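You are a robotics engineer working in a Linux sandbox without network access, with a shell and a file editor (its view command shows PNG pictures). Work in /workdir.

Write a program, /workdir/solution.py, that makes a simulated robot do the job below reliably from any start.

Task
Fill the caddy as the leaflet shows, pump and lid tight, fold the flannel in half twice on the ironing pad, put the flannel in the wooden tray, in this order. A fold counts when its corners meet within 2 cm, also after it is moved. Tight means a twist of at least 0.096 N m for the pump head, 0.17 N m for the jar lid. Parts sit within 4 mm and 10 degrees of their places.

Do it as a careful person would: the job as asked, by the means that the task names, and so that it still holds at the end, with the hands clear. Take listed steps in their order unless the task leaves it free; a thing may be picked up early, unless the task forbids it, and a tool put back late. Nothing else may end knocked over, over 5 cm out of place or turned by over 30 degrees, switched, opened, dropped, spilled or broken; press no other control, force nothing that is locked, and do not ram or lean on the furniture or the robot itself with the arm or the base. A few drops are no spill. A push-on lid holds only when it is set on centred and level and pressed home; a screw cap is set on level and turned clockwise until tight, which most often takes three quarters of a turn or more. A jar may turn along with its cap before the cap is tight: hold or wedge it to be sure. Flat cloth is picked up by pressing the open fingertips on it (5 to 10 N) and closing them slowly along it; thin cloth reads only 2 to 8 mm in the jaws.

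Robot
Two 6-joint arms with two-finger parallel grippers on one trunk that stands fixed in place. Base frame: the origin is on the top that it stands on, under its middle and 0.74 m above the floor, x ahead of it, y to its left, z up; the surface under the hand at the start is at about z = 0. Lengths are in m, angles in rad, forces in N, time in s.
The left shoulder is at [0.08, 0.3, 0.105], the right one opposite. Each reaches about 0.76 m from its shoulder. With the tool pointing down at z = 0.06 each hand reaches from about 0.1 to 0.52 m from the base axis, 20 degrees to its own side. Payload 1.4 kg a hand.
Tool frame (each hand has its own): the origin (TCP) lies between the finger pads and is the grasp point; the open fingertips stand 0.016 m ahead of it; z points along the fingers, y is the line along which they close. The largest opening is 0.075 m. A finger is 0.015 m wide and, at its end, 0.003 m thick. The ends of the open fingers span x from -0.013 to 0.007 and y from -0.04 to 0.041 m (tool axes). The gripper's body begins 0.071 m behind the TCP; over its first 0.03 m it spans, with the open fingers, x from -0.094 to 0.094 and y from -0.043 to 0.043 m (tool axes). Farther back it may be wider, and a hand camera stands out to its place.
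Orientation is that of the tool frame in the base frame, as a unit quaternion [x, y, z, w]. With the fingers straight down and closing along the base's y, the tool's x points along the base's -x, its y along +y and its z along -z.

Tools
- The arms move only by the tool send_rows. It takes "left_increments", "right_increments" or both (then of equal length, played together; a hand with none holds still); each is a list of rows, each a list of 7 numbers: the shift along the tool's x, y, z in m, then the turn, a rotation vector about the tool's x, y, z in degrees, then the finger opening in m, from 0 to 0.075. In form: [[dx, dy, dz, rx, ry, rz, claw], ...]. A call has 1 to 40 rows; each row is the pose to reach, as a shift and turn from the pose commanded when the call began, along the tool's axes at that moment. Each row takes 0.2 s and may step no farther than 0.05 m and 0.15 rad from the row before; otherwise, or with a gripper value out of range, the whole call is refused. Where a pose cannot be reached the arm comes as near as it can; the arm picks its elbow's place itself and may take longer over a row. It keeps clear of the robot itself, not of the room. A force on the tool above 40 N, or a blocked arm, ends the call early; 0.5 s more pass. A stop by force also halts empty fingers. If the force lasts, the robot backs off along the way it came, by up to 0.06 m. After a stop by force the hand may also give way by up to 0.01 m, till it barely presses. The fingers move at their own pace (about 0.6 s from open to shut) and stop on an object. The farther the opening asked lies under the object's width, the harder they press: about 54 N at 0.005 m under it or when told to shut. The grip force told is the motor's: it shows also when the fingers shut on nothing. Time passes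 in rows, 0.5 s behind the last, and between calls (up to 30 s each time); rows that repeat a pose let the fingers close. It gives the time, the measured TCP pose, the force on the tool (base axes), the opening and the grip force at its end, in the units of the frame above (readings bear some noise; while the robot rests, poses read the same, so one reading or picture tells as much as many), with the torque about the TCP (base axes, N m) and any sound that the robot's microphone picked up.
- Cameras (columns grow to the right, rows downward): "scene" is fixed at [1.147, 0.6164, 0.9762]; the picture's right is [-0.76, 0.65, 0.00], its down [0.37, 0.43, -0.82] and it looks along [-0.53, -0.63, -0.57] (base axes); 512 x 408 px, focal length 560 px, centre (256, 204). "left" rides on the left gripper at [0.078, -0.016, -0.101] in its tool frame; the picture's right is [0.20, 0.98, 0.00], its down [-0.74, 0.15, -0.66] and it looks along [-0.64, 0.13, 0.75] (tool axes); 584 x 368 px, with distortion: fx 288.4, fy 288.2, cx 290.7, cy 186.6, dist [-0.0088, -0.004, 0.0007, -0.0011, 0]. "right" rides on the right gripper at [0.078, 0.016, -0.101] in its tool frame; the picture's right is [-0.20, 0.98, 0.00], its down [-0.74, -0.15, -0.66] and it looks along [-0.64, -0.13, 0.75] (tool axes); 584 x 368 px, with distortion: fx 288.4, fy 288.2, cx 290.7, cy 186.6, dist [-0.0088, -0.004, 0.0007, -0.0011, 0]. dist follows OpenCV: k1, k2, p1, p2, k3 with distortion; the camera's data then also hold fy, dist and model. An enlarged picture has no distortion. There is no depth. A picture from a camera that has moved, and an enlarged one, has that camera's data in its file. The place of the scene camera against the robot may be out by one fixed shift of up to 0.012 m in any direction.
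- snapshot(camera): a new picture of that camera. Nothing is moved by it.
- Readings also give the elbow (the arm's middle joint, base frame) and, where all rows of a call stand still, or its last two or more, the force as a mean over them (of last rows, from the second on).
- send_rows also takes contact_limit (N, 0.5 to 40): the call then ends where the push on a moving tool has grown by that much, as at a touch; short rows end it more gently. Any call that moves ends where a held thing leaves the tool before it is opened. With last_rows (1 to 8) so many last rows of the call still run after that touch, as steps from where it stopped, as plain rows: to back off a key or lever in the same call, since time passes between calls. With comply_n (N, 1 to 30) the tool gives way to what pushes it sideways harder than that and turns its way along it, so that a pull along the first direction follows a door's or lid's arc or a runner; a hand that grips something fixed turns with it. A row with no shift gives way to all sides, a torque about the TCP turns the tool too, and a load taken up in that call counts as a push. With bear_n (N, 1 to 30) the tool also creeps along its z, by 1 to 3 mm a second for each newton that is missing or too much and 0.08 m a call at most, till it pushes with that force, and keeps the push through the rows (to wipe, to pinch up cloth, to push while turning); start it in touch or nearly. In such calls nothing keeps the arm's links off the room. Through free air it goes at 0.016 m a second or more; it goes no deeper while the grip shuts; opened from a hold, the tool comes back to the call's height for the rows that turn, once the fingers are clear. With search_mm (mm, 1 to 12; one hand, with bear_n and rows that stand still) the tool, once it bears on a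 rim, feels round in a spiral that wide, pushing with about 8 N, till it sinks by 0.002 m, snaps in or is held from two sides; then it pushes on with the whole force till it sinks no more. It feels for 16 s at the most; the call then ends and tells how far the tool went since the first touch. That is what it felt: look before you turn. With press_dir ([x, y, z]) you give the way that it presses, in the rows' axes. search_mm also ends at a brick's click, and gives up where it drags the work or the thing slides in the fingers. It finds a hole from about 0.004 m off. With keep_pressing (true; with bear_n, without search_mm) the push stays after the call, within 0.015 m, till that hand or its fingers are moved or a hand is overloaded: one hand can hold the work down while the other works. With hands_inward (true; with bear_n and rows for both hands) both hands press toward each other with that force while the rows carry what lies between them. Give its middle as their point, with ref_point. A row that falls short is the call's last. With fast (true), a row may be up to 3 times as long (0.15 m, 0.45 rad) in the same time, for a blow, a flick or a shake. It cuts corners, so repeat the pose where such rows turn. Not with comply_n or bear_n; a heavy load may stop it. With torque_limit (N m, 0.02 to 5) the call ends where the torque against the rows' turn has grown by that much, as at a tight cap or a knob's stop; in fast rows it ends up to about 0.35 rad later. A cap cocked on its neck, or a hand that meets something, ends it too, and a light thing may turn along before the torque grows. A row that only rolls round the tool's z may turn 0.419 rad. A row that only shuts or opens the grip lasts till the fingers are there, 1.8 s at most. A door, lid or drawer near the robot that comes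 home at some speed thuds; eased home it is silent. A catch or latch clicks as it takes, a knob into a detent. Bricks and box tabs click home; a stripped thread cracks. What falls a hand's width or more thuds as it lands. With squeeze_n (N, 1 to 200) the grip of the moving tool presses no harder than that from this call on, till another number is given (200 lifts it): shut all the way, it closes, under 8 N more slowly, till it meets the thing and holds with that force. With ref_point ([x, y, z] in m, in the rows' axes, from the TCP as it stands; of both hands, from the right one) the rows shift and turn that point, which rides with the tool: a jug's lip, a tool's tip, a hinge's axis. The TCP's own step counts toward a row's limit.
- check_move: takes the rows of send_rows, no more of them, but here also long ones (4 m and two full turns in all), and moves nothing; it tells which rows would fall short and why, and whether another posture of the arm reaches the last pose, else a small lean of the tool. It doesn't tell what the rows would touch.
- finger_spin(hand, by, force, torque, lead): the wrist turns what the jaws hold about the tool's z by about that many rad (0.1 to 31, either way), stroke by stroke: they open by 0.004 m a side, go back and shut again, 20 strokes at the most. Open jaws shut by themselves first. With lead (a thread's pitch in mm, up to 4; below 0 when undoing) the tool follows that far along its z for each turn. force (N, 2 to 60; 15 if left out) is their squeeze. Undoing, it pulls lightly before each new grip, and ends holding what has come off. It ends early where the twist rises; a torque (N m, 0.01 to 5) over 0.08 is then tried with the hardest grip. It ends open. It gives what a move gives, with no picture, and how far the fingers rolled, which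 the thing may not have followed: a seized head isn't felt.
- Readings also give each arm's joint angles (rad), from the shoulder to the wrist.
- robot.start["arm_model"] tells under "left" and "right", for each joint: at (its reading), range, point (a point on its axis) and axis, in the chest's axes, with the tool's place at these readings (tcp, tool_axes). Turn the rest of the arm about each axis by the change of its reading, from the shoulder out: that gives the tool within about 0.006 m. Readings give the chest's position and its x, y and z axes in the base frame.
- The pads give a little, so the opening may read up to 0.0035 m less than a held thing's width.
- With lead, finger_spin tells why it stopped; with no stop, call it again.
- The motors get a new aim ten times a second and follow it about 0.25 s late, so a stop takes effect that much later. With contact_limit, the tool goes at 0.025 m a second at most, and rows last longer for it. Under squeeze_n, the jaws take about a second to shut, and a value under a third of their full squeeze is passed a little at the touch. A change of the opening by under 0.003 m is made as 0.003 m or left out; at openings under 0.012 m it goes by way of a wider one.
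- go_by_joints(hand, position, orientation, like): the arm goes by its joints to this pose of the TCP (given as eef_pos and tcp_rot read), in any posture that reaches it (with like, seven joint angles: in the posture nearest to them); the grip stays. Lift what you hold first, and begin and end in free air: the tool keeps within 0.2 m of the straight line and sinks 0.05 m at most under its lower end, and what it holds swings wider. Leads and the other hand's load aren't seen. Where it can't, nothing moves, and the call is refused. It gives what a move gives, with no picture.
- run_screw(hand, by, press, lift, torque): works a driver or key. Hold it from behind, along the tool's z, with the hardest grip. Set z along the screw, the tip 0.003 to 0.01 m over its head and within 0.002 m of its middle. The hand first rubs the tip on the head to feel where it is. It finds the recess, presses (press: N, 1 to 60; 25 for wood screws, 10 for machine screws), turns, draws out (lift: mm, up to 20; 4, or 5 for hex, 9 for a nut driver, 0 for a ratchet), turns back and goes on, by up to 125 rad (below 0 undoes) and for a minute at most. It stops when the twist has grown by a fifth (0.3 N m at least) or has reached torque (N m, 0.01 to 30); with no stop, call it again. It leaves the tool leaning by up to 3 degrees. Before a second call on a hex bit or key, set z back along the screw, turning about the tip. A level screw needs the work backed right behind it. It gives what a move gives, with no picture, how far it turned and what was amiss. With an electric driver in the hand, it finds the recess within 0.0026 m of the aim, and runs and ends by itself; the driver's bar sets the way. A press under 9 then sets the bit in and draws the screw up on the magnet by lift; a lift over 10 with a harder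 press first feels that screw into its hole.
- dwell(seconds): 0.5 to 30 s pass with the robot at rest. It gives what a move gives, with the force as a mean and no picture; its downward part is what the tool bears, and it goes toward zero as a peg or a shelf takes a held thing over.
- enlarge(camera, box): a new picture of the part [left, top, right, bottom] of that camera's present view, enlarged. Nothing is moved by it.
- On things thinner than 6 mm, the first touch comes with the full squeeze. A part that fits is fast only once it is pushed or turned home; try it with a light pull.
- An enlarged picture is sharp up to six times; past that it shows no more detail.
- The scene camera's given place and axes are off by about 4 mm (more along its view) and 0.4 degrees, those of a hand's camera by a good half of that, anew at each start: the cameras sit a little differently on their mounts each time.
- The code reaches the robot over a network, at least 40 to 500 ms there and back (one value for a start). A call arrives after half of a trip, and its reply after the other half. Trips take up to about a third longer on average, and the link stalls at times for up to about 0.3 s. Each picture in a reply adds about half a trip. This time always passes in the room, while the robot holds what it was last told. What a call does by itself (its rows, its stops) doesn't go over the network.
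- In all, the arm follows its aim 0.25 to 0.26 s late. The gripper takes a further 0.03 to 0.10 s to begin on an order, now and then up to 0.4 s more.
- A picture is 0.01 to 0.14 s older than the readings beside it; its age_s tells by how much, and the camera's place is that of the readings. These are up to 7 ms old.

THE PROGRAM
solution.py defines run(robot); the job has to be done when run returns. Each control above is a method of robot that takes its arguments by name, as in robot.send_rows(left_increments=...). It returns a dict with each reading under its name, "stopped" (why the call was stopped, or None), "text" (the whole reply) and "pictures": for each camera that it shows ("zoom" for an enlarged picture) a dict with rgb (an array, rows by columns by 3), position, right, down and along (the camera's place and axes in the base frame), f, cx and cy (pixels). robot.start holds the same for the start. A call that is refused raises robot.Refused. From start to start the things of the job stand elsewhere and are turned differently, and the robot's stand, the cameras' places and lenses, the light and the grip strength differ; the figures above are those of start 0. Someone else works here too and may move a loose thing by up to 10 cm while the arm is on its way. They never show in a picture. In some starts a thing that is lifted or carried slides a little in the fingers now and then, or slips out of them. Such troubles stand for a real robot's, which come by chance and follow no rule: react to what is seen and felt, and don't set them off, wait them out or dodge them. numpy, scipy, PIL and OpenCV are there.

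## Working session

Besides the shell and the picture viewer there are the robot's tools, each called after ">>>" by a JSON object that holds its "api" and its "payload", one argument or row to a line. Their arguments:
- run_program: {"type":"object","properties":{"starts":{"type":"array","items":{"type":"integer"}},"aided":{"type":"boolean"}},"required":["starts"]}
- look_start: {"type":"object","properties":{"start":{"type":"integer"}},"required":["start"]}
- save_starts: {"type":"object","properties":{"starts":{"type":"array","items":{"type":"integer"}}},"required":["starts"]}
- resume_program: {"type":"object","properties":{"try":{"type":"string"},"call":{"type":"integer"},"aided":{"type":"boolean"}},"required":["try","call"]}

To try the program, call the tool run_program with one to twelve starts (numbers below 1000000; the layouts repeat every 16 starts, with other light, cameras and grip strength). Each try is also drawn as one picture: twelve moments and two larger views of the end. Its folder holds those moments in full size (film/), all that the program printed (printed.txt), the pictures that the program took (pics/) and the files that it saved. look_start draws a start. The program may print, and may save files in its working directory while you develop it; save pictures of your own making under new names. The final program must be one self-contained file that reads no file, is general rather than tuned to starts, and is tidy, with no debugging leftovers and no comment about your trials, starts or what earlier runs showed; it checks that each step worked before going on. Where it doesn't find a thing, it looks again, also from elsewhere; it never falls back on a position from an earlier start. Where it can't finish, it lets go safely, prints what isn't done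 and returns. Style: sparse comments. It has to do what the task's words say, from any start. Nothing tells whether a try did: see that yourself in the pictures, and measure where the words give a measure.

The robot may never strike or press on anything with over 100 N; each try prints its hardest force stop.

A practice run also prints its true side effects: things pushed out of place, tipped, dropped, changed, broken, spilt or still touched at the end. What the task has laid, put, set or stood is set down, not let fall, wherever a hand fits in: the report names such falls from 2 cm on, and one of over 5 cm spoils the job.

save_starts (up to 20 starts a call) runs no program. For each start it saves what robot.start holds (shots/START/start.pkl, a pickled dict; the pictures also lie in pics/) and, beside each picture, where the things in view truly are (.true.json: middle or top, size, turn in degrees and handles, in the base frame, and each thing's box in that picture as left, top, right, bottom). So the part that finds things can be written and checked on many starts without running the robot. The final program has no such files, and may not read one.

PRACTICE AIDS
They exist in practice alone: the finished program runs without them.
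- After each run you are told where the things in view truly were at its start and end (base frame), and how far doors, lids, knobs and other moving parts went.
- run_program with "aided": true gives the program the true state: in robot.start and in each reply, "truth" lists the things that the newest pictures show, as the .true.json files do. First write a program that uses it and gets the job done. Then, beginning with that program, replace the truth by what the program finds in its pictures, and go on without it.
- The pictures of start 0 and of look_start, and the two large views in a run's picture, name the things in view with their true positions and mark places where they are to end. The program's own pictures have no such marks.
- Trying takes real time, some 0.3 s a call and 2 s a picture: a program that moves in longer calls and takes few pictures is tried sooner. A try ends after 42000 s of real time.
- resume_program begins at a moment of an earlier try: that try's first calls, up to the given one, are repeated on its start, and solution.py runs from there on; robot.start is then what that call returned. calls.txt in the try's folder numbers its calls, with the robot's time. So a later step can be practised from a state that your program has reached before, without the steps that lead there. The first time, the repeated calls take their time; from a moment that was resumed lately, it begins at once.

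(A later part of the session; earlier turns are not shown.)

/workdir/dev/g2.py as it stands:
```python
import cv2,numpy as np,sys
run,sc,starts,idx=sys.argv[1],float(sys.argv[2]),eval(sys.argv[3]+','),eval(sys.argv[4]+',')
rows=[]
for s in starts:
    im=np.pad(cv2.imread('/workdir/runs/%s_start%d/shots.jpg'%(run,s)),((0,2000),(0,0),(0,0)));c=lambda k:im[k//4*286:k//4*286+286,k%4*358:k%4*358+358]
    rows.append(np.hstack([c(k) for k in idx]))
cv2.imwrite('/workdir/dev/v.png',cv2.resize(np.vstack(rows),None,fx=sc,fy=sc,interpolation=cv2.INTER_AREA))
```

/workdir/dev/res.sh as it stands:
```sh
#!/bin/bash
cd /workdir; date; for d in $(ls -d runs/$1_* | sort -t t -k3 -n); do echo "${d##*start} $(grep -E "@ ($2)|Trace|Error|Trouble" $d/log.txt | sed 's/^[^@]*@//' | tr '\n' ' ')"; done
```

>>> {"api": "run_program", "payload": {
  "starts": [0,1,2,3,4,5,6,7,8,9,10,11],
  "aided": true
}}

```text
start 0: the program ran to its end; ended at 117 s after 61 calls; force stops 0; side effects: none; picture: runs/018_start0/film.png
truly, at the start (base frame, m): dispenser bottle middle [0.331, -0.718, 0.049], turned 115.0 degrees; hand cream jar middle [0.336, -0.536, 0.021], turned 95.0 degrees; tealight holder middle [0.423, -0.653, 0.017], turned 89.0 degrees; red tealight middle [0.422, -0.572, 0.008], turned 62.0 degrees; amber glass shade middle [0.423, -0.491, 0.028], turned 89.0 degrees; soap dish middle [0.496, -0.669, 0.008], turned -173.0 degrees; slatted soap rest middle [0.335, -0.472, 0.008], turned 90.0 degrees; honey soap middle [0.495, -0.511, 0.011], turned 171.0 degrees; pump head middle [0.351, -0.62, 0.051], turned 95.0 degrees; jar lid middle [0.415, -0.771, 0.007], turned 91.0 degrees; flannel middle [0.324, -0.249, 0.025], its own corners [[0.48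, -0.384, 0.026], [0.459, -0.103, 0.027], [0.176, -0.119, 0.025], [0.197, -0.4, 0.025]], 100% lying open; ironing pad top [0.325, -0.25, 0.022], turned 92.0 degrees; wooden tray top [0.231, 0.061, 0.005], turned 82.0 degrees; bamboo caddy middle [0.23, -0.615, 0.009], turned 90.0 degrees; caddy leaflet middle [0.059, -0.654, 0.133], turned 90.0 degrees; pump block middle [0.344, -0.621, 0.027], turned 95.0 degrees
truly, at the end (base frame, m): dispenser bottle middle [0.331, -0.718, 0.049], turned 115.0 degrees; hand cream jar middle [0.336, -0.536, 0.021], turned 95.0 degrees; tealight holder middle [0.423, -0.653, 0.017], turned 89.0 degrees; red tealight middle [0.422, -0.572, 0.008], turned 62.0 degrees; amber glass shade middle [0.423, -0.491, 0.028], turned 89.0 degrees; soap dish middle [0.496, -0.669, 0.008], turned -173.0 degrees; slatted soap rest middle [0.335, -0.472, 0.008], turned 90.0 degrees; honey soap middle [0.495, -0.511, 0.011], turned 171.0 degrees; pump head middle [0.351, -0.62, 0.051], turned 95.0 degrees; jar lid middle [0.415, -0.771, 0.007], turned 91.0 degrees; flannel middle [0.224, 0.063, 0.018], its own corners [[0.149, 0.026, 0.015], [0.153, -0.021, 0.008], [0.152, 0.006, 0.025], [0.157, 0.015, 0.008]], 28% lying open; ironing pad top [0.325, -0.25, 0.022], turned 92.0 degrees; wooden tray top [0.231, 0.061, 0.005], turned 82.0 degrees; wooden tray middle [0.231, 0.061, 0.015], turned 82.0 degrees; ironing pad middle [0.325, -0.25, 0.011], turned 92.0 degrees

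start 1: the program ran to its end; ended at 99 s after 54 calls; force stops 0; side effects: wr face cloth is still touched; picture: runs/018_start1/film.png
truly, at the start (base frame, m): dispenser bottle middle [0.283, -0.778, 0.049], turned 113.0 degrees; hand cream jar middle [0.275, -0.604, 0.021], turned 82.0 degrees; tealight holder middle [0.37, -0.695, 0.017], turned 90.0 degrees; red tealight middle [0.434, -0.636, 0.008], turned 73.0 degrees; amber glass shade middle [0.367, -0.556, 0.028], turned 75.0 degrees; soap dish middle [0.455, -0.785, 0.008], turned 179.0 degrees; slatted soap rest middle [0.285, -0.522, 0.008], turned 90.0 degrees; honey soap middle [0.448, -0.557, 0.011], turned -158.0 degrees; pump head middle [0.301, -0.697, 0.051], turned 98.0 degrees; jar lid middle [0.382, -0.774, 0.007], turned 91.0 degrees; flannel middle [0.297, -0.3, 0.025], its own corners [[0.462, -0.425, 0.026], [0.424, -0.146, 0.027], [0.142, -0.18, 0.025], [0.181, -0.459, 0.025]], 100% lying open; ironing pad top [0.299, -0.301, 0.022], turned 95.0 degrees; wooden tray top [0.23, 0.028, 0.005], turned 89.0 degrees; bamboo caddy middle [0.18, -0.665, 0.009], turned 90.0 degrees; caddy leaflet middle [-0.06, -0.607, 0.133], turned 81.0 degrees; pump block middle [0.295, -0.698, 0.027], turned 98.0 degrees
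truly, at the end (base frame, m): dispenser bottle middle [0.283, -0.778, 0.049], turned 113.0 degrees; hand cream jar middle [0.275, -0.604, 0.021], turned 82.0 degrees; tealight holder middle [0.37, -0.695, 0.017], turned 90.0 degrees; red tealight middle [0.434, -0.636, 0.008], turned 73.0 degrees; amber glass shade middle [0.367, -0.556, 0.028], turned 75.0 degrees; soap dish middle [0.455, -0.785, 0.008], turned 179.0 degrees; slatted soap rest middle [0.285, -0.522, 0.008], turned 90.0 degrees; honey soap middle [0.448, -0.557, 0.011], turned -158.0 degrees; pump head middle [0.301, -0.697, 0.051], turned 98.0 degrees; jar lid middle [0.382, -0.774, 0.007], turned 91.0 degrees; flannel middle [0.248, -0.399, 0.052], its own corners [[0.235, -0.441, 0.059], [0.236, -0.459, 0.046], [0.201, -0.462, 0.067], [0.196, -0.466, 0.033]], 20% lying open; ironing pad top [0.299, -0.301, 0.022], turned 95.0 degrees; wooden tray top [0.23, 0.028, 0.005], turned 89.0 degrees; ironing pad middle [0.299, -0.301, 0.011], turned 95.0 degrees; bamboo caddy middle [0.18, -0.665, 0.009], turned 90.0 degrees; pump block middle [0.295, -0.698, 0.027], turned 98.0 degrees
^^^^^^^^^^^^^^^^^^^^^^^^^^^^^^^^^^^^^^^^^^^^^^^^^^^^^^^^^^^^^^^^^^
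  File "solution.py", line 1532, in through
    return play(arms,paths)
  File "solution.py", line 1483, in play
    r=arms[0].robot.send_rows(**{a.name+'_increments':x for a,x in zip(arms,rows)},**o)
  File "solution.py", line 1408, in g
    r=f(**k);STATE['calls']+=1;s.note(r)
           ~~~~~~~~~~~~^^
Refused: row 10 steps farther than a row can; nothing moved

start 2: the program ran to its end; ended at 105 s after 55 calls; force stops 0; side effects: wr face cloth is still touched; picture: runs/018_start2/film.png
truly, at the start (base frame, m): dispenser bottle middle [0.325, -0.729, 0.049], turned 102.0 degrees; hand cream jar middle [0.349, -0.558, 0.021], turned 85.0 degrees; tealight holder middle [0.42, -0.645, 0.017], turned 90.0 degrees; red tealight middle [0.42, -0.585, 0.008], turned 90.0 degrees; amber glass shade middle [0.433, -0.519, 0.028], turned 72.0 degrees; soap dish middle [0.504, -0.678, 0.008], turned 171.0 degrees; slatted soap rest middle [0.344, -0.487, 0.008], turned 85.0 degrees; honey soap middle [0.51, -0.549, 0.011], turned -178.0 degrees; pump head middle [0.345, -0.637, 0.051], turned 105.0 degrees; jar lid middle [0.416, -0.758, 0.007], turned 69.0 degrees; flannel middle [0.319, -0.263, 0.025], its own corners [[0.473, -0.4, 0.026], [0.458, -0.119, 0.027], [0.174, -0.13, 0.025], [0.19, -0.411, 0.025]], 100% lying open; ironing pad top [0.321, -0.264, 0.022], turned 91.0 degrees; wooden tray top [0.23, 0.053, 0.005], turned 79.0 degrees; bamboo caddy middle [0.23, -0.615, 0.009], turned 90.0 degrees; pump block middle [0.339, -0.638, 0.027], turned 105.0 degrees; caddy leaflet middle [-0.012, -0.643, 0.133], turned 91.0 degrees
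truly, at the end (base frame, m): dispenser bottle middle [0.325, -0.729, 0.049], turned 102.0 degrees; hand cream jar middle [0.349, -0.558, 0.021], turned 85.0 degrees; tealight holder middle [0.42, -0.645, 0.017], turned 90.0 degrees; red tealight middle [0.42, -0.585, 0.008], turned 90.0 degrees; amber glass shade middle [0.433, -0.519, 0.028], turned 72.0 degrees; soap dish middle [0.504, -0.678, 0.008], turned 171.0 degrees; slatted soap rest middle [0.344, -0.487, 0.008], turned 85.0 degrees; honey soap middle [0.51, -0.549, 0.011], turned -178.0 degrees; pump head middle [0.345, -0.637, 0.051], turned 105.0 degrees; jar lid middle [0.416, -0.758, 0.007], turned 69.0 degrees; flannel middle [0.252, -0.343, 0.038], its own corners [[0.209, -0.376, 0.06], [0.222, -0.389, 0.061], [0.217, -0.381, 0.072], [0.201, -0.408, 0.025]], 27% lying open; ironing pad top [0.321, -0.264, 0.022], turned 91.0 degrees; wooden tray top [0.23, 0.053, 0.005], turned 79.0 degrees; ironing pad middle [0.321, -0.264, 0.011], turned 91.0 degrees; bamboo caddy middle [0.23, -0.615, 0.009], turned 90.0 degrees; wooden tray middle [0.23, 0.053, 0.015], turned 79.0 degrees
^^^^^^^^^^^^^^^^^^^^^^^^^^^^^^^^^^^^^^^^^^^^^^^^^^^^^^^^^^^^^^^^^^
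  File "solution.py", line 1532, in through
    return play(arms,paths)
  File "solution.py", line 1483, in play
    r=arms[0].robot.send_rows(**{a.name+'_increments':x for a,x in zip(arms,rows)},**o)
  File "solution.py", line 1408, in g
    r=f(**k);STATE['calls']+=1;s.note(r)
           ~~~~~~~~~~~~^^
Refused: row 21 steps farther than a row can; nothing moved

start 3: the program ran to its end; ended at 101 s after 59 calls; force stops 0; side effects: none; picture: runs/018_start3/film.png
truly, at the start (base frame, m): dispenser bottle middle [0.351, -0.719, 0.049], turned 86.0 degrees; hand cream jar middle [0.326, -0.539, 0.021], turned 94.0 degrees; tealight holder middle [0.42, -0.645, 0.017], turned 90.0 degrees; red tealight middle [0.42, -0.585, 0.008], turned 90.0 degrees; amber glass shade middle [0.429, -0.517, 0.028], turned 86.0 degrees; soap dish middle [0.497, -0.669, 0.008], turned 178.0 degrees; slatted soap rest middle [0.345, -0.467, 0.008], turned 88.0 degrees; honey soap middle [0.505, -0.552, 0.011], turned 168.0 degrees; pump head middle [0.342, -0.618, 0.051], turned 81.0 degrees; jar lid middle [0.448, -0.753, 0.007], turned 89.0 degrees; flannel middle [0.293, -0.262, 0.025], its own corners [[0.444, -0.402, 0.026], [0.434, -0.121, 0.027], [0.15, -0.127, 0.025], [0.16, -0.408, 0.025]], 100% lying open; ironing pad top [0.294, -0.263, 0.022], turned 90.0 degrees; wooden tray top [0.255, 0.064, 0.005], turned 81.0 degrees; bamboo caddy middle [0.23, -0.615, 0.009], turned 90.0 degrees; pump block middle [0.336, -0.617, 0.027], turned 81.0 degrees; caddy leaflet middle [-0.015, -0.64, 0.133], turned 81.0 degrees
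truly, at the end (base frame, m): dispenser bottle middle [0.351, -0.719, 0.049], turned 86.0 degrees; hand cream jar middle [0.326, -0.539, 0.021], turned 94.0 degrees; tealight holder middle [0.42, -0.645, 0.017], turned 90.0 degrees; red tealight middle [0.42, -0.585, 0.008], turned 90.0 degrees; amber glass shade middle [0.429, -0.517, 0.028], turned 86.0 degrees; soap dish middle [0.497, -0.669, 0.008], turned 178.0 degrees; slatted soap rest middle [0.345, -0.467, 0.008], turned 88.0 degrees; honey soap middle [0.505, -0.552, 0.011], turned 168.0 degrees; pump head middle [0.342, -0.618, 0.051], turned 81.0 degrees; jar lid middle [0.448, -0.753, 0.007], turned 89.0 degrees; flannel middle [0.232, 0.062, 0.021], its own corners [[0.185, 0.003, 0.017], [0.212, -0.014, 0.01], [0.155, 0.024, 0.019], [0.148, 0.026, 0.009]], 26% lying open; ironing pad top [0.294, -0.263, 0.022], turned 90.0 degrees; wooden tray top [0.255, 0.064, 0.005], turned 81.0 degrees; wooden tray middle [0.255, 0.064, 0.015], turned 81.0 degrees; ironing pad middle [0.294, -0.263, 0.011], turned 90.0 degrees

start 4: the program ran to its end; ended at 125 s after 59 calls; force stops 0; side effects: none; picture: runs/018_start4/film.png
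truly, at the start (base frame, m): dispenser bottle middle [0.33, -0.739, 0.049], turned 98.0 degrees; hand cream jar middle [0.321, -0.55, 0.021], turned 84.0 degrees; tealight holder middle [0.414, -0.646, 0.017], turned 94.0 degrees; red tealight middle [0.411, -0.562, 0.008], turned 96.0 degrees; amber glass shade middle [0.42, -0.48, 0.028], turned 79.0 degrees; soap dish middle [0.501, -0.695, 0.008], turned 161.0 degrees; slatted soap rest middle [0.335, -0.472, 0.008], turned 90.0 degrees; honey soap middle [0.505, -0.492, 0.011], turned -162.0 degrees; pump head middle [0.339, -0.631, 0.051], turned 87.0 degrees; jar lid middle [0.413, -0.769, 0.007], turned 82.0 degrees; flannel middle [0.31, -0.254, 0.025], its own corners [[0.457, -0.399, 0.026], [0.455, -0.118, 0.027], [0.172, -0.114, 0.025], [0.173, -0.396, 0.025]], 100% lying open; ironing pad top [0.311, -0.255, 0.022], turned 88.0 degrees; wooden tray top [0.363, 0.072, 0.005], turned 78.0 degrees; bamboo caddy middle [0.23, -0.615, 0.009], turned 90.0 degrees; caddy leaflet middle [0.022, -0.671, 0.133], turned 99.0 degrees; pump block middle [0.333, -0.63, 0.027], turned 87.0 degrees
truly, at the end (base frame, m): dispenser bottle middle [0.33, -0.739, 0.049], turned 98.0 degrees; hand cream jar middle [0.321, -0.55, 0.021], turned 84.0 degrees; tealight holder middle [0.414, -0.646, 0.017], turned 94.0 degrees; red tealight middle [0.411, -0.562, 0.008], turned 96.0 degrees; amber glass shade middle [0.42, -0.48, 0.028], turned 79.0 degrees; soap dish middle [0.501, -0.695, 0.008], turned 161.0 degrees; slatted soap rest middle [0.335, -0.472, 0.008], turned 90.0 degrees; honey soap middle [0.505, -0.492, 0.011], turned -162.0 degrees; pump head middle [0.339, -0.631, 0.051], turned 87.0 degrees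; jar lid middle [0.413, -0.769, 0.007], turned 82.0 degrees; flannel middle [0.348, 0.084, 0.02], its own corners [[0.286, 0.036, 0.013], [0.282, 0.012, 0.009], [0.264, 0.03, 0.023], [0.269, 0.039, 0.008]], 28% lying open; ironing pad top [0.311, -0.255, 0.022], turned 88.0 degrees; wooden tray top [0.363, 0.072, 0.005], turned 78.0 degrees; wooden tray middle [0.363, 0.072, 0.015], turned 78.0 degrees; ironing pad middle [0.311, -0.255, 0.011], turned 88.0 degrees

start 5: the program ran to its end; ended at 118 s after 60 calls; force stops 0; side effects: none; picture: runs/018_start5/film.png
truly, at the start (base frame, m): dispenser bottle middle [0.344, -0.704, 0.049], turned 110.0 degrees; hand cream jar middle [0.33, -0.542, 0.021], turned 86.0 degrees; tealight holder middle [0.422, -0.648, 0.017], turned 89.0 degrees; red tealight middle [0.437, -0.567, 0.008], turned 52.0 degrees; amber glass shade middle [0.429, -0.47, 0.028], turned 73.0 degrees; soap dish middle [0.502, -0.695, 0.008], turned -170.0 degrees; slatted soap rest middle [0.338, -0.457, 0.008], turned 84.0 degrees; honey soap middle [0.513, -0.497, 0.011], turned 167.0 degrees; pump head middle [0.348, -0.619, 0.051], turned 93.0 degrees; jar lid middle [0.423, -0.746, 0.007], turned 97.0 degrees; flannel middle [0.309, -0.246, 0.025], its own corners [[0.465, -0.381, 0.026], [0.446, -0.101, 0.027], [0.162, -0.115, 0.025], [0.181, -0.396, 0.025]], 100% lying open; ironing pad top [0.31, -0.247, 0.022], turned 91.0 degrees; wooden tray top [0.295, 0.084, 0.005], turned 77.0 degrees; bamboo caddy middle [0.23, -0.615, 0.009], turned 90.0 degrees; pump block middle [0.342, -0.619, 0.027], turned 93.0 degrees; caddy leaflet middle [0.002, -0.656, 0.133], turned 100.0 degrees
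truly, at the end (base frame, m): dispenser bottle middle [0.344, -0.704, 0.049], turned 110.0 degrees; hand cream jar middle [0.33, -0.542, 0.021], turned 86.0 degrees; tealight holder middle [0.422, -0.648, 0.017], turned 89.0 degrees; red tealight middle [0.437, -0.567, 0.008], turned 52.0 degrees; amber glass shade middle [0.429, -0.47, 0.028], turned 73.0 degrees; soap dish middle [0.502, -0.695, 0.008], turned -170.0 degrees; slatted soap rest middle [0.338, -0.457, 0.008], turned 84.0 degrees; honey soap middle [0.513, -0.497, 0.011], turned 167.0 degrees; pump head middle [0.348, -0.619, 0.051], turned 93.0 degrees; jar lid middle [0.423, -0.746, 0.007], turned 97.0 degrees; flannel middle [0.294, 0.082, 0.019], its own corners [[0.218, 0.059, 0.04], [0.25, 0.021, 0.033], [0.243, 0.042, 0.048], [0.209, 0.035, 0.016]], 29% lying open; ironing pad top [0.31, -0.247, 0.022], turned 91.0 degrees; wooden tray top [0.295, 0.084, 0.005], turned 77.0 degrees; wooden tray middle [0.295, 0.084, 0.015], turned 77.0 degrees; ironing pad middle [0.31, -0.247, 0.011], turned 91.0 degrees

start 6: the program ran to its end; ended at 100 s after 59 calls; force stops 0; side effects: none; picture: runs/018_start6/film.png
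truly, at the start (base frame, m): dispenser bottle middle [0.325, -0.703, 0.049], turned 98.0 degrees; hand cream jar middle [0.335, -0.545, 0.021], turned 90.0 degrees; tealight holder middle [0.416, -0.648, 0.017], turned 94.0 degrees; red tealight middle [0.46, -0.57, 0.008], turned 87.0 degrees; amber glass shade middle [0.431, -0.503, 0.028], turned 94.0 degrees; soap dish middle [0.505, -0.705, 0.008], turned -176.0 degrees; slatted soap rest middle [0.351, -0.48, 0.008], turned 89.0 degrees; honey soap middle [0.505, -0.487, 0.011], turned -163.0 degrees; pump head middle [0.327, -0.621, 0.051], turned 89.0 degrees; jar lid middle [0.415, -0.758, 0.007], turned 102.0 degrees; flannel middle [0.305, -0.259, 0.025], its own corners [[0.457, -0.4, 0.026], [0.447, -0.119, 0.027], [0.163, -0.124, 0.025], [0.173, -0.405, 0.025]], 100% lying open; ironing pad top [0.307, -0.261, 0.022], turned 90.0 degrees; wooden tray top [0.304, 0.09, 0.005], turned 118.0 degrees; bamboo caddy middle [0.23, -0.615, 0.009], turned 90.0 degrees; pump block middle [0.321, -0.621, 0.027], turned 89.0 degrees; caddy leaflet middle [0.065, -0.688, 0.133], turned 89.0 degrees
truly, at the end (base frame, m): dispenser bottle middle [0.325, -0.703, 0.049], turned 98.0 degrees; hand cream jar middle [0.335, -0.545, 0.021], turned 90.0 degrees; tealight holder middle [0.416, -0.648, 0.017], turned 94.0 degrees; red tealight middle [0.46, -0.57, 0.008], turned 87.0 degrees; amber glass shade middle [0.431, -0.503, 0.028], turned 94.0 degrees; soap dish middle [0.505, -0.705, 0.008], turned -176.0 degrees; slatted soap rest middle [0.351, -0.48, 0.008], turned 89.0 degrees; honey soap middle [0.505, -0.487, 0.011], turned -163.0 degrees; pump head middle [0.327, -0.621, 0.051], turned 89.0 degrees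; jar lid middle [0.415, -0.758, 0.007], turned 102.0 degrees; flannel middle [0.282, 0.071, 0.021], its own corners [[0.284, -0.006, 0.037], [0.316, 0.009, 0.009], [0.251, -0.004, 0.026], [0.266, -0.025, 0.008]], 26% lying open; ironing pad top [0.307, -0.261, 0.022], turned 90.0 degrees; wooden tray top [0.304, 0.09, 0.005], turned 118.0 degrees; wooden tray middle [0.304, 0.09, 0.015], turned 118.0 degrees; ironing pad middle [0.307, -0.261, 0.011], turned 90.0 degrees

start 7: the program ran to its end; ended at 106 s after 57 calls; force stops 0; side effects: none; picture: runs/018_start7/film.png
truly, at the start (base frame, m): dispenser bottle middle [0.333, -0.716, 0.049], turned 86.0 degrees; hand cream jar middle [0.352, -0.552, 0.021], turned 91.0 degrees; tealight holder middle [0.409, -0.647, 0.017], turned 85.0 degrees; red tealight middle [0.414, -0.581, 0.008], turned 95.0 degrees; amber glass shade middle [0.431, -0.51, 0.028], turned 100.0 degrees; soap dish middle [0.496, -0.726, 0.008], turned 179.0 degrees; slatted soap rest middle [0.351, -0.488, 0.008], turned 92.0 degrees; honey soap middle [0.514, -0.53, 0.011], turned 173.0 degrees; pump head middle [0.327, -0.627, 0.051], turned 90.0 degrees; jar lid middle [0.41, -0.717, 0.007], turned 90.0 degrees; flannel middle [0.294, -0.261, 0.025], its own corners [[0.449, -0.398, 0.026], [0.432, -0.117, 0.027], [0.149, -0.129, 0.025], [0.165, -0.41, 0.025]], 100% lying open; ironing pad top [0.295, -0.262, 0.022], turned 91.0 degrees; wooden tray top [0.348, 0.072, 0.005], turned 123.0 degrees; bamboo caddy middle [0.23, -0.615, 0.009], turned 90.0 degrees; pump block middle [0.321, -0.627, 0.027], turned 90.0 degrees; caddy leaflet middle [0.011, -0.652, 0.133], turned 90.0 degrees
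truly, at the end (base frame, m): dispenser bottle middle [0.333, -0.716, 0.049], turned 86.0 degrees; hand cream jar middle [0.352, -0.552, 0.021], turned 91.0 degrees; tealight holder middle [0.409, -0.647, 0.017], turned 85.0 degrees; red tealight middle [0.414, -0.581, 0.008], turned 95.0 degrees; amber glass shade middle [0.431, -0.51, 0.028], turned 100.0 degrees; soap dish middle [0.496, -0.726, 0.008], turned 179.0 degrees; slatted soap rest middle [0.351, -0.488, 0.008], turned 92.0 degrees; honey soap middle [0.514, -0.53, 0.011], turned 173.0 degrees; pump head middle [0.327, -0.627, 0.051], turned 90.0 degrees; jar lid middle [0.41, -0.717, 0.007], turned 90.0 degrees; flannel middle [0.341, 0.063, 0.02], its own corners [[0.319, -0.022, 0.028], [0.342, -0.029, 0.025], [0.327, -0.027, 0.045], [0.324, -0.031, 0.008]], 28% lying open; ironing pad top [0.295, -0.262, 0.022], turned 91.0 degrees; wooden tray top [0.348, 0.072, 0.005], turned 123.0 degrees; wooden tray middle [0.348, 0.072, 0.015], turned 123.0 degrees; ironing pad middle [0.295, -0.262, 0.011], turned 91.0 degrees

start 8: the program ran to its end; ended at 110 s after 59 calls; force stops 0; side effects: none; picture: runs/018_start8/film.png
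truly, at the start (base frame, m): dispenser bottle middle [0.334, -0.735, 0.049], turned 72.0 degrees; hand cream jar middle [0.324, -0.549, 0.021], turned 89.0 degrees; tealight holder middle [0.42, -0.645, 0.017], turned 90.0 degrees; red tealight middle [0.389, -0.557, 0.008], turned 92.0 degrees; amber glass shade middle [0.503, -0.478, 0.028], turned 102.0 degrees; soap dish middle [0.5, -0.672, 0.008], turned -174.0 degrees; slatted soap rest middle [0.368, -0.467, 0.008], turned 83.0 degrees; honey soap middle [0.499, -0.572, 0.011], turned 177.0 degrees; pump head middle [0.338, -0.639, 0.051], turned 97.0 degrees; jar lid middle [0.447, -0.761, 0.007], turned 76.0 degrees; flannel middle [0.331, -0.259, 0.025], its own corners [[0.482, -0.399, 0.026], [0.472, -0.118, 0.027], [0.188, -0.123, 0.025], [0.198, -0.405, 0.025]], 100% lying open; ironing pad top [0.332, -0.26, 0.022], turned 90.0 degrees; wooden tray top [0.367, 0.056, 0.005], turned 73.0 degrees; bamboo caddy middle [0.23, -0.615, 0.009], turned 90.0 degrees; caddy leaflet middle [0.011, -0.67, 0.133], turned 95.0 degrees; pump block middle [0.332, -0.639, 0.027], turned 97.0 degrees
truly, at the end (base frame, m): dispenser bottle middle [0.334, -0.735, 0.049], turned 72.0 degrees; hand cream jar middle [0.324, -0.549, 0.021], turned 89.0 degrees; tealight holder middle [0.42, -0.645, 0.017], turned 90.0 degrees; red tealight middle [0.389, -0.557, 0.008], turned 92.0 degrees; amber glass shade middle [0.503, -0.478, 0.028], turned 102.0 degrees; soap dish middle [0.5, -0.672, 0.008], turned -174.0 degrees; slatted soap rest middle [0.368, -0.467, 0.008], turned 83.0 degrees; honey soap middle [0.499, -0.572, 0.011], turned 177.0 degrees; pump head middle [0.338, -0.639, 0.051], turned 97.0 degrees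; jar lid middle [0.447, -0.761, 0.007], turned 76.0 degrees; flannel middle [0.351, 0.072, 0.022], its own corners [[0.332, 0.016, 0.019], [0.336, -0.01, 0.025], [0.297, 0.04, 0.051], [0.264, 0.044, 0.008]], 28% lying open; ironing pad top [0.332, -0.26, 0.022], turned 90.0 degrees; wooden tray top [0.367, 0.056, 0.005], turned 73.0 degrees; wooden tray middle [0.367, 0.056, 0.015], turned 73.0 degrees; ironing pad middle [0.332, -0.26, 0.011], turned 90.0 degrees

start 9: the program ran to its end; ended at 103 s after 59 calls; force stops 0; side effects: none; picture: runs/018_start9/film.png
truly, at the start (base frame, m): dispenser bottle middle [0.281, -0.802, 0.049], turned 83.0 degrees; hand cream jar middle [0.271, -0.609, 0.021], turned 88.0 degrees; tealight holder middle [0.365, -0.698, 0.017], turned 89.0 degrees; red tealight middle [0.369, -0.622, 0.008], turned 78.0 degrees; amber glass shade middle [0.383, -0.537, 0.028], turned 81.0 degrees; soap dish middle [0.45, -0.766, 0.008], turned 173.0 degrees; slatted soap rest middle [0.281, -0.537, 0.008], turned 84.0 degrees; honey soap middle [0.441, -0.649, 0.011], turned 157.0 degrees; pump head middle [0.292, -0.682, 0.051], turned 92.0 degrees; jar lid middle [0.369, -0.805, 0.007], turned 70.0 degrees; flannel middle [0.312, -0.304, 0.025], its own corners [[0.474, -0.432, 0.026], [0.442, -0.153, 0.027], [0.159, -0.181, 0.025], [0.191, -0.46, 0.025]], 100% lying open; ironing pad top [0.313, -0.305, 0.022], turned 94.0 degrees; wooden tray top [0.19, 0.039, 0.005], turned 94.0 degrees; bamboo caddy middle [0.18, -0.665, 0.009], turned 90.0 degrees; caddy leaflet middle [-0.083, -0.624, 0.133], turned 91.0 degrees; pump block middle [0.285, -0.682, 0.027], turned 92.0 degrees
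truly, at the end (base frame, m): dispenser bottle middle [0.281, -0.802, 0.049], turned 83.0 degrees; hand cream jar middle [0.271, -0.609, 0.021], turned 88.0 degrees; tealight holder middle [0.365, -0.698, 0.017], turned 89.0 degrees; red tealight middle [0.369, -0.622, 0.008], turned 78.0 degrees; amber glass shade middle [0.383, -0.537, 0.028], turned 81.0 degrees; soap dish middle [0.45, -0.766, 0.008], turned 173.0 degrees; slatted soap rest middle [0.281, -0.537, 0.008], turned 84.0 degrees; honey soap middle [0.441, -0.649, 0.011], turned 157.0 degrees; pump head middle [0.292, -0.682, 0.051], turned 92.0 degrees; jar lid middle [0.369, -0.805, 0.007], turned 70.0 degrees; flannel middle [0.17, 0.039, 0.024], its own corners [[0.12, -0.034, 0.035], [0.158, -0.009, 0.012], [0.102, -0.019, 0.032], [0.105, 0.065, 0.008]], 26% lying open; ironing pad top [0.313, -0.305, 0.022], turned 94.0 degrees; wooden tray top [0.19, 0.039, 0.005], turned 94.0 degrees; wooden tray middle [0.19, 0.039, 0.015], turned 94.0 degrees; ironing pad middle [0.313, -0.305, 0.011], turned 94.0 degrees

start 10: the program ran to its end; ended at 101 s after 58 calls; force stops 0; side effects: none; picture: runs/018_start10/film.png
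truly, at the start (base frame, m): dispenser bottle middle [0.279, -0.804, 0.049], turned 103.0 degrees; hand cream jar middle [0.3, -0.628, 0.021], turned 100.0 degrees; tealight holder middle [0.37, -0.695, 0.017], turned 90.0 degrees; red tealight middle [0.432, -0.601, 0.008], turned 97.0 degrees; amber glass shade middle [0.373, -0.519, 0.028], turned 116.0 degrees; soap dish middle [0.449, -0.786, 0.008], turned -176.0 degrees; slatted soap rest middle [0.285, -0.504, 0.008], turned 93.0 degrees; honey soap middle [0.456, -0.527, 0.011], turned -179.0 degrees; pump head middle [0.29, -0.717, 0.051], turned 106.0 degrees; jar lid middle [0.376, -0.803, 0.007], turned 87.0 degrees; flannel middle [0.322, -0.287, 0.025], its own corners [[0.473, -0.428, 0.026], [0.463, -0.147, 0.027], [0.179, -0.151, 0.025], [0.189, -0.433, 0.025]], 100% lying open; ironing pad top [0.323, -0.288, 0.022], turned 90.0 degrees; wooden tray top [0.339, 0.036, 0.005], turned 94.0 degrees; bamboo caddy middle [0.18, -0.665, 0.009], turned 90.0 degrees; caddy leaflet middle [-0.031, -0.724, 0.133], turned 90.0 degrees; pump block middle [0.284, -0.718, 0.027], turned 106.0 degrees
truly, at the end (base frame, m): dispenser bottle middle [0.279, -0.804, 0.049], turned 103.0 degrees; hand cream jar middle [0.3, -0.628, 0.021], turned 100.0 degrees; tealight holder middle [0.37, -0.695, 0.017], turned 90.0 degrees; red tealight middle [0.432, -0.601, 0.008], turned 97.0 degrees; amber glass shade middle [0.373, -0.519, 0.028], turned 116.0 degrees; soap dish middle [0.449, -0.786, 0.008], turned -176.0 degrees; slatted soap rest middle [0.285, -0.504, 0.008], turned 93.0 degrees; honey soap middle [0.456, -0.527, 0.011], turned -179.0 degrees; pump head middle [0.29, -0.717, 0.051], turned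 106.0 degrees; jar lid middle [0.376, -0.803, 0.007], turned 87.0 degrees; flannel middle [0.349, 0.031, 0.022], its own corners [[0.28, -0.022, 0.01], [0.302, -0.058, 0.011], [0.282, -0.031, 0.03], [0.296, -0.033, 0.008]], 27% lying open; ironing pad top [0.323, -0.288, 0.022], turned 90.0 degrees; wooden tray top [0.339, 0.036, 0.005], turned 94.0 degrees; wooden tray middle [0.339, 0.036, 0.015], turned 94.0 degrees; ironing pad middle [0.323, -0.288, 0.011], turned 90.0 degrees

start 11: the program ran to its end; ended at 93 s after 54 calls; force stops 0; side effects: wr face cloth is still touched; picture: runs/018_start11/film.png
truly, at the start (base frame, m): dispenser bottle middle [0.325, -0.72, 0.049], turned 103.0 degrees; hand cream jar middle [0.332, -0.559, 0.021], turned 92.0 degrees; tealight holder middle [0.42, -0.645, 0.017], turned 90.0 degrees; red tealight middle [0.42, -0.585, 0.008], turned 90.0 degrees; amber glass shade middle [0.428, -0.519, 0.028], turned 86.0 degrees; soap dish middle [0.499, -0.674, 0.008], turned 168.0 degrees; slatted soap rest middle [0.342, -0.484, 0.008], turned 73.0 degrees; honey soap middle [0.509, -0.532, 0.011], turned 176.0 degrees; pump head middle [0.33, -0.64, 0.051], turned 94.0 degrees; jar lid middle [0.413, -0.727, 0.007], turned 91.0 degrees; flannel middle [0.331, -0.239, 0.025], its own corners [[0.479, -0.384, 0.026], [0.476, -0.102, 0.027], [0.192, -0.101, 0.025], [0.195, -0.382, 0.025]], 100% lying open; ironing pad top [0.332, -0.241, 0.022], turned 88.0 degrees; wooden tray top [0.266, 0.085, 0.005], turned 79.0 degrees; bamboo caddy middle [0.23, -0.615, 0.009], turned 90.0 degrees; caddy leaflet middle [0.048, -0.641, 0.133], turned 92.0 degrees; pump block middle [0.324, -0.641, 0.027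], turned 94.0 degrees
truly, at the end (base frame, m): dispenser bottle middle [0.325, -0.72, 0.049], turned 103.0 degrees; hand cream jar middle [0.332, -0.559, 0.021], turned 92.0 degrees; tealight holder middle [0.42, -0.645, 0.017], turned 90.0 degrees; red tealight middle [0.42, -0.585, 0.008], turned 90.0 degrees; amber glass shade middle [0.428, -0.519, 0.028], turned 86.0 degrees; soap dish middle [0.499, -0.674, 0.008], turned 168.0 degrees; slatted soap rest middle [0.342, -0.484, 0.008], turned 73.0 degrees; honey soap middle [0.509, -0.532, 0.011], turned 176.0 degrees; pump head middle [0.33, -0.64, 0.051], turned 94.0 degrees; jar lid middle [0.413, -0.727, 0.007], turned 91.0 degrees; flannel middle [0.263, -0.315, 0.038], its own corners [[0.217, -0.342, 0.065], [0.243, -0.368, 0.075], [0.224, -0.346, 0.086], [0.201, -0.371, 0.035]], 27% lying open; ironing pad top [0.332, -0.241, 0.022], turned 88.0 degrees; wooden tray top [0.266, 0.085, 0.005], turned 79.0 degrees; ironing pad middle [0.332, -0.241, 0.011], turned 88.0 degrees; wooden tray middle [0.266, 0.085, 0.015], turned 79.0 degrees; bamboo caddy middle [0.23, -0.615, 0.009], turned 90.0 degrees
^^^^^^^^^^^^^^^^^^^^^^^^^^^^^^^^^^^^^^^^^^^^^^^^^^^^^^^^^^^^^^^^^^
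  File "solution.py", line 1532, in through
    return play(arms,paths)
  File "solution.py", line 1483, in play
    r=arms[0].robot.send_rows(**{a.name+'_increments':x for a,x in zip(arms,rows)},**o)
  File "solution.py", line 1408, in g
    r=f(**k);STATE['calls']+=1;s.note(r)
           ~~~~~~~~~~~~^^
Refused: row 21 steps farther than a row can; nothing moved
```

```bash
cd /workdir; dev/res.sh 018 'FOLD|pinched|TRAY'; dev/res.sh 018 'right|left|held|tip' | cut -c1-420 | head -7
```

```text
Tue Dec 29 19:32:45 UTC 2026
0  FOLD1 [[41,5,36],[54,1,35]]  FOLD2 [[-15,13,5],[6,-41,1],[4,-11,13]] 57  pinched [[-5,1,3],[-10,-22,-5],[-4,-9,26]]  TRAY [[-9,10,-10],[1,-36,-17],[-4,-10,0]] 47 
1  FOLD1 [[63,5,37],[66,-4,12]]  FOLD2 [[64,-7,5],[63,-31,-3],[9,-5,21]] 70  pinched [[42,17,6],[48,-2,0],[10,-2,15]] [53 99] Traceback (most recent call last): 
2  FOLD1 [[-8,-2,6],[-25,-10,10]]  FOLD2 [[-13,7,5],[-15,-19,0],[1,3,22]] 27  pinched [[9,34,10],[22,19,11],[17,27,22]] [54 104] Traceback (most recent call last): 
3  FOLD1 [[68,2,12],[80,-2,14]]  FOLD2 [[46,-6,12],[72,-13,10],[0,15,12]] 78  pinched [[22,19,13],[36,25,-2],[-1,16,9]]  TRAY [[40,-17,-8],[70,-29,-15],[7,-1,-6]] 75 
4  FOLD1 [[18,2,6],[13,-6,12]]  FOLD2 [[17,3,6],[21,-26,4],[2,-9,17]] 33  pinched [[11,3,7],[14,-14,13],[-9,13,29]]  TRAY [[17,1,-12],[18,-24,-16],[-3,-10,-2]] 30 
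5  FOLD1 [[6,11,21],[2,-6,12]]  FOLD2 [[0,11,7],[31,-19,12],[19,-1,21]] 43  pinched [[19,23,18],[53,4,20],[36,23,34]]  TRAY [[4,25,15],[43,-5,8],[32,14,23]] 50 
6  FOLD1 [[62,6,11],[98,-17,20]]  FOLD2 [[42,-2,13],[89,-15,11],[10,17,14]] 90  pinched [[26,14,34],[56,19,-1],[12,16,13]]  TRAY [[25,8,12],[60,6,-16],[-3,26,1]] 66 
7  FOLD1 [[56,7,50],[87,-5,22]]  FOLD2 [[-2,8,6],[24,-21,11],[10,-1,19]] 39  pinched [[5,3,13],[16,-5,8],[5,6,35]]  TRAY [[1,10,3],[16,-8,0],[5,2,20]] 24 
8  FOLD1 [[62,6,7],[96,-1,17]]  FOLD2 [[54,-7,4],[69,-27,1],[14,5,26]] 74  pinched [[67,0,1],[82,-17,20],[35,15,31]]  TRAY [[73,-8,-6],[84,-32,0],[33,5,26]] 90 
9  FOLD1 [[25,-2,17],[79,-11,12]]  FOLD2 [[22,4,15],[77,-29,-1],[6,13,21]] 82  pinched [[21,16,13],[53,-3,0],[9,11,17]]  TRAY [[8,-100,10],[48,-78,-13],[-9,-84,7]] 100 
10  FOLD1 [[-19,11,0],[8,-1,10]]  FOLD2 [[-18,17,0],[11,-31,2],[-4,0,16]] 56  pinched [[-4,4,10],[2,-20,1],[-2,-6,33]]  TRAY [[-15,12,-15],[4,-25,-14],[-14,3,5]] 42 
11  FOLD1 [[12,5,34],[-2,-4,8]]  FOLD2 [[-3,8,5],[11,-27,8],[6,-2,15]] 37  pinched [[-2,7,15],[25,-19,25],[5,2,36]] [53 92] Traceback (most recent call last): 
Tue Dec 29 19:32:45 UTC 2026
0  right at [2,0,-1] slope 2 drift [-14,1,2] w 6.5  left at [0,-1,0] slope 1 drift [-16,-5,1] w 6.8  held [54,52] [15,-16]  tips [[-7,6,5],[-8,-9,9]] [6,5]  right at [0,1,-2] slope 5 drift [3,-20,-1] w 14.8  held [53,56]  tip [4,1,6] 9  right at [0,1,-10] slope 0 drift [-2,-2,0] w 10.8 
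1  right at [-1,0,-4] slope 2 drift [-18,-3,1] w 13.4  left at [0,-1,1] slope 1 drift [-14,-12,1] w 4.2  held [50,51] [15,-18]  tips [[8,11,22],[5,-10,23]] [9,4]  right at [0,-1,-6] slope 5 drift [3,-21,3] w 12.6  held [53,55]  tip [3,5,9] 12  right at [1,0,-4] slope 1 drift [-11,13,0] w 17.5 [53 99] Traceback (most recent call last): 
2  right at [2,0,-1] slope 2 drift [-15,0,1] w 4.3  left at [-1,1,-6] slope 2 drift [-12,-6,0] w 3.9  held [44,51] [16,-17]  tips [[-7,1,5],[-5,-7,4]] [4,4]  right at [0,-1,-6] slope 5 drift [0,-18,4] w 11.7  held [52,54]  tip [0,-8,7] 7  right at [1,1,-8] slope 8 drift [19,21,2] w 7.2 [54 104] Traceback (most recent call last): 
3  right at [-1,0,0] slope 2 drift [-11,-1,0] w 4.7  left at [1,-1,6] slope 1 drift [-14,-8,0] w 4.3  held [53,55] [16,-16]  tips [[12,6,29],[10,-7,29]] [4,4]  right at [1,-1,-3] slope 5 drift [-2,-31,2] w 12.4  held [64,54]  tip [0,-2,6] 11  right at [1,0,-9] slope 0 drift [-10,6,0] w 18.0 
4  right at [-1,0,-2] slope 2 drift [-17,3,1] w 4.2  left at [-1,0,-11] slope 2 drift [-16,-5,1] w 9.6  held [54,49] [17,-3]  tips [[-8,6,2],[-6,-11,7]] [4,4]  right at [0,-1,-5] slope 5 drift [1,-26,2] w 14.1  held [59,56]  tip [2,0,7] 10  right at [-1,-1,-5] slope 0 drift [-12,9,-1] w 13.5 
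5  right at [1,0,-2] slope 2 drift [-16,-1,1] w 4.7  left at [-2,0,-2] slope 2 drift [-18,-6,0] w 7.1  held [46,56] [15,-5]  tips [[-8,6,2],[-6,-8,7]] [4,5]  right at [0,0,-7] slope 5 drift [4,-28,2] w 9.6  held [65,58]  tip [6,3,3] 8  right at [0,-1,-9] slope 8 drift [19,21,2] w 7.1 
```

```bash
cd /workdir; python dev/g2.py 018 .8 0,4,2,6,7,8 0,1,2,5,6,9; dev/res.sh 018 'tips' | tail -12; grep -A3 '@ tips' runs/018_start6/log.txt | cut -c1-300;  grep -B1 '@ tips' runs/018_start3/log.txt | cut -c1-500
```

```text
0  tips [[-7,6,5],[-8,-9,9]] [6,5] 
1  tips [[8,11,22],[5,-10,23]] [9,4] [53 99] Traceback (most recent call last): 
2  tips [[-7,1,5],[-5,-7,4]] [4,4] [54 104] Traceback (most recent call last): 
3  tips [[12,6,29],[10,-7,29]] [4,4] 
4  tips [[-8,6,2],[-6,-11,7]] [4,4] 
5  tips [[-8,6,2],[-6,-8,7]] [4,5] 
6  tips [[-3,5,9],[1,-11,8]] [6,4] 
7  tips [[12,6,27],[8,-7,26]] [4,5] 
8  tips [[-7,9,7],[-5,-13,9]] [5,5] 
9  tips [[-7,5,6],[-8,-8,7]] [6,4] 
10  tips [[-8,4,7],[-5,-7,11]] [4,5] 
11  tips [[-5,1,2],[-7,-3,7]] [5,5] [53 92] Traceback (most recent call last): 
[26 48] @ tips [[-3,5,9],[1,-11,8]] [6,4]
[27 48] # laid1 [[234,-398,39],[253,-157,57],[181,-128,25],[180,-408,25]] top 0.061 0.52
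[28 49]    send_rows 10 {} l p[ 252.3 -168.8   73.5] F[ 0.3  0.  -0.6] M[-0.05 -0.01  0.02] w40.4 g0 r p[ 233.6 -403.2   57.7] F[ 0.3 -0.1  1.3] M[ 0.09  0.   -0.04] w40.4 g0  left hand out of reach, approached as far as the arm can: row 1 (row 1: the arm can't take that pose from this posture; shor
[29 54]    send_rows 21 {} l p[264.5 309.2 136.9] F[ 2.9 -1.3  1.9] M[ 0.01 -0.02  0.  ] w40.4 g0  
[25 45]    send_rows 20 {} l p[ 220.2 -148.7   79.8] F[ 0.5 -0.3 -0.5] M[-0.1   0.07  0.01] w4.3 g33 r p[ 230.  -390.2   75.5] F[ 0.   0.6 -0.8] M[-0.04  0.09  0.  ] w4.3 g35 stopped in row 18 (left hand): the arm was blocked (arm near the other arm); the commanded pose is now the measured one stops so far: 1 | stopped in row 18 (left hand): the arm was blocked (arm near the other arm); the commanded pose is now the measured one
[25 45] @ tips [[12,6,29],[10,-7,29]] [4,4]
```

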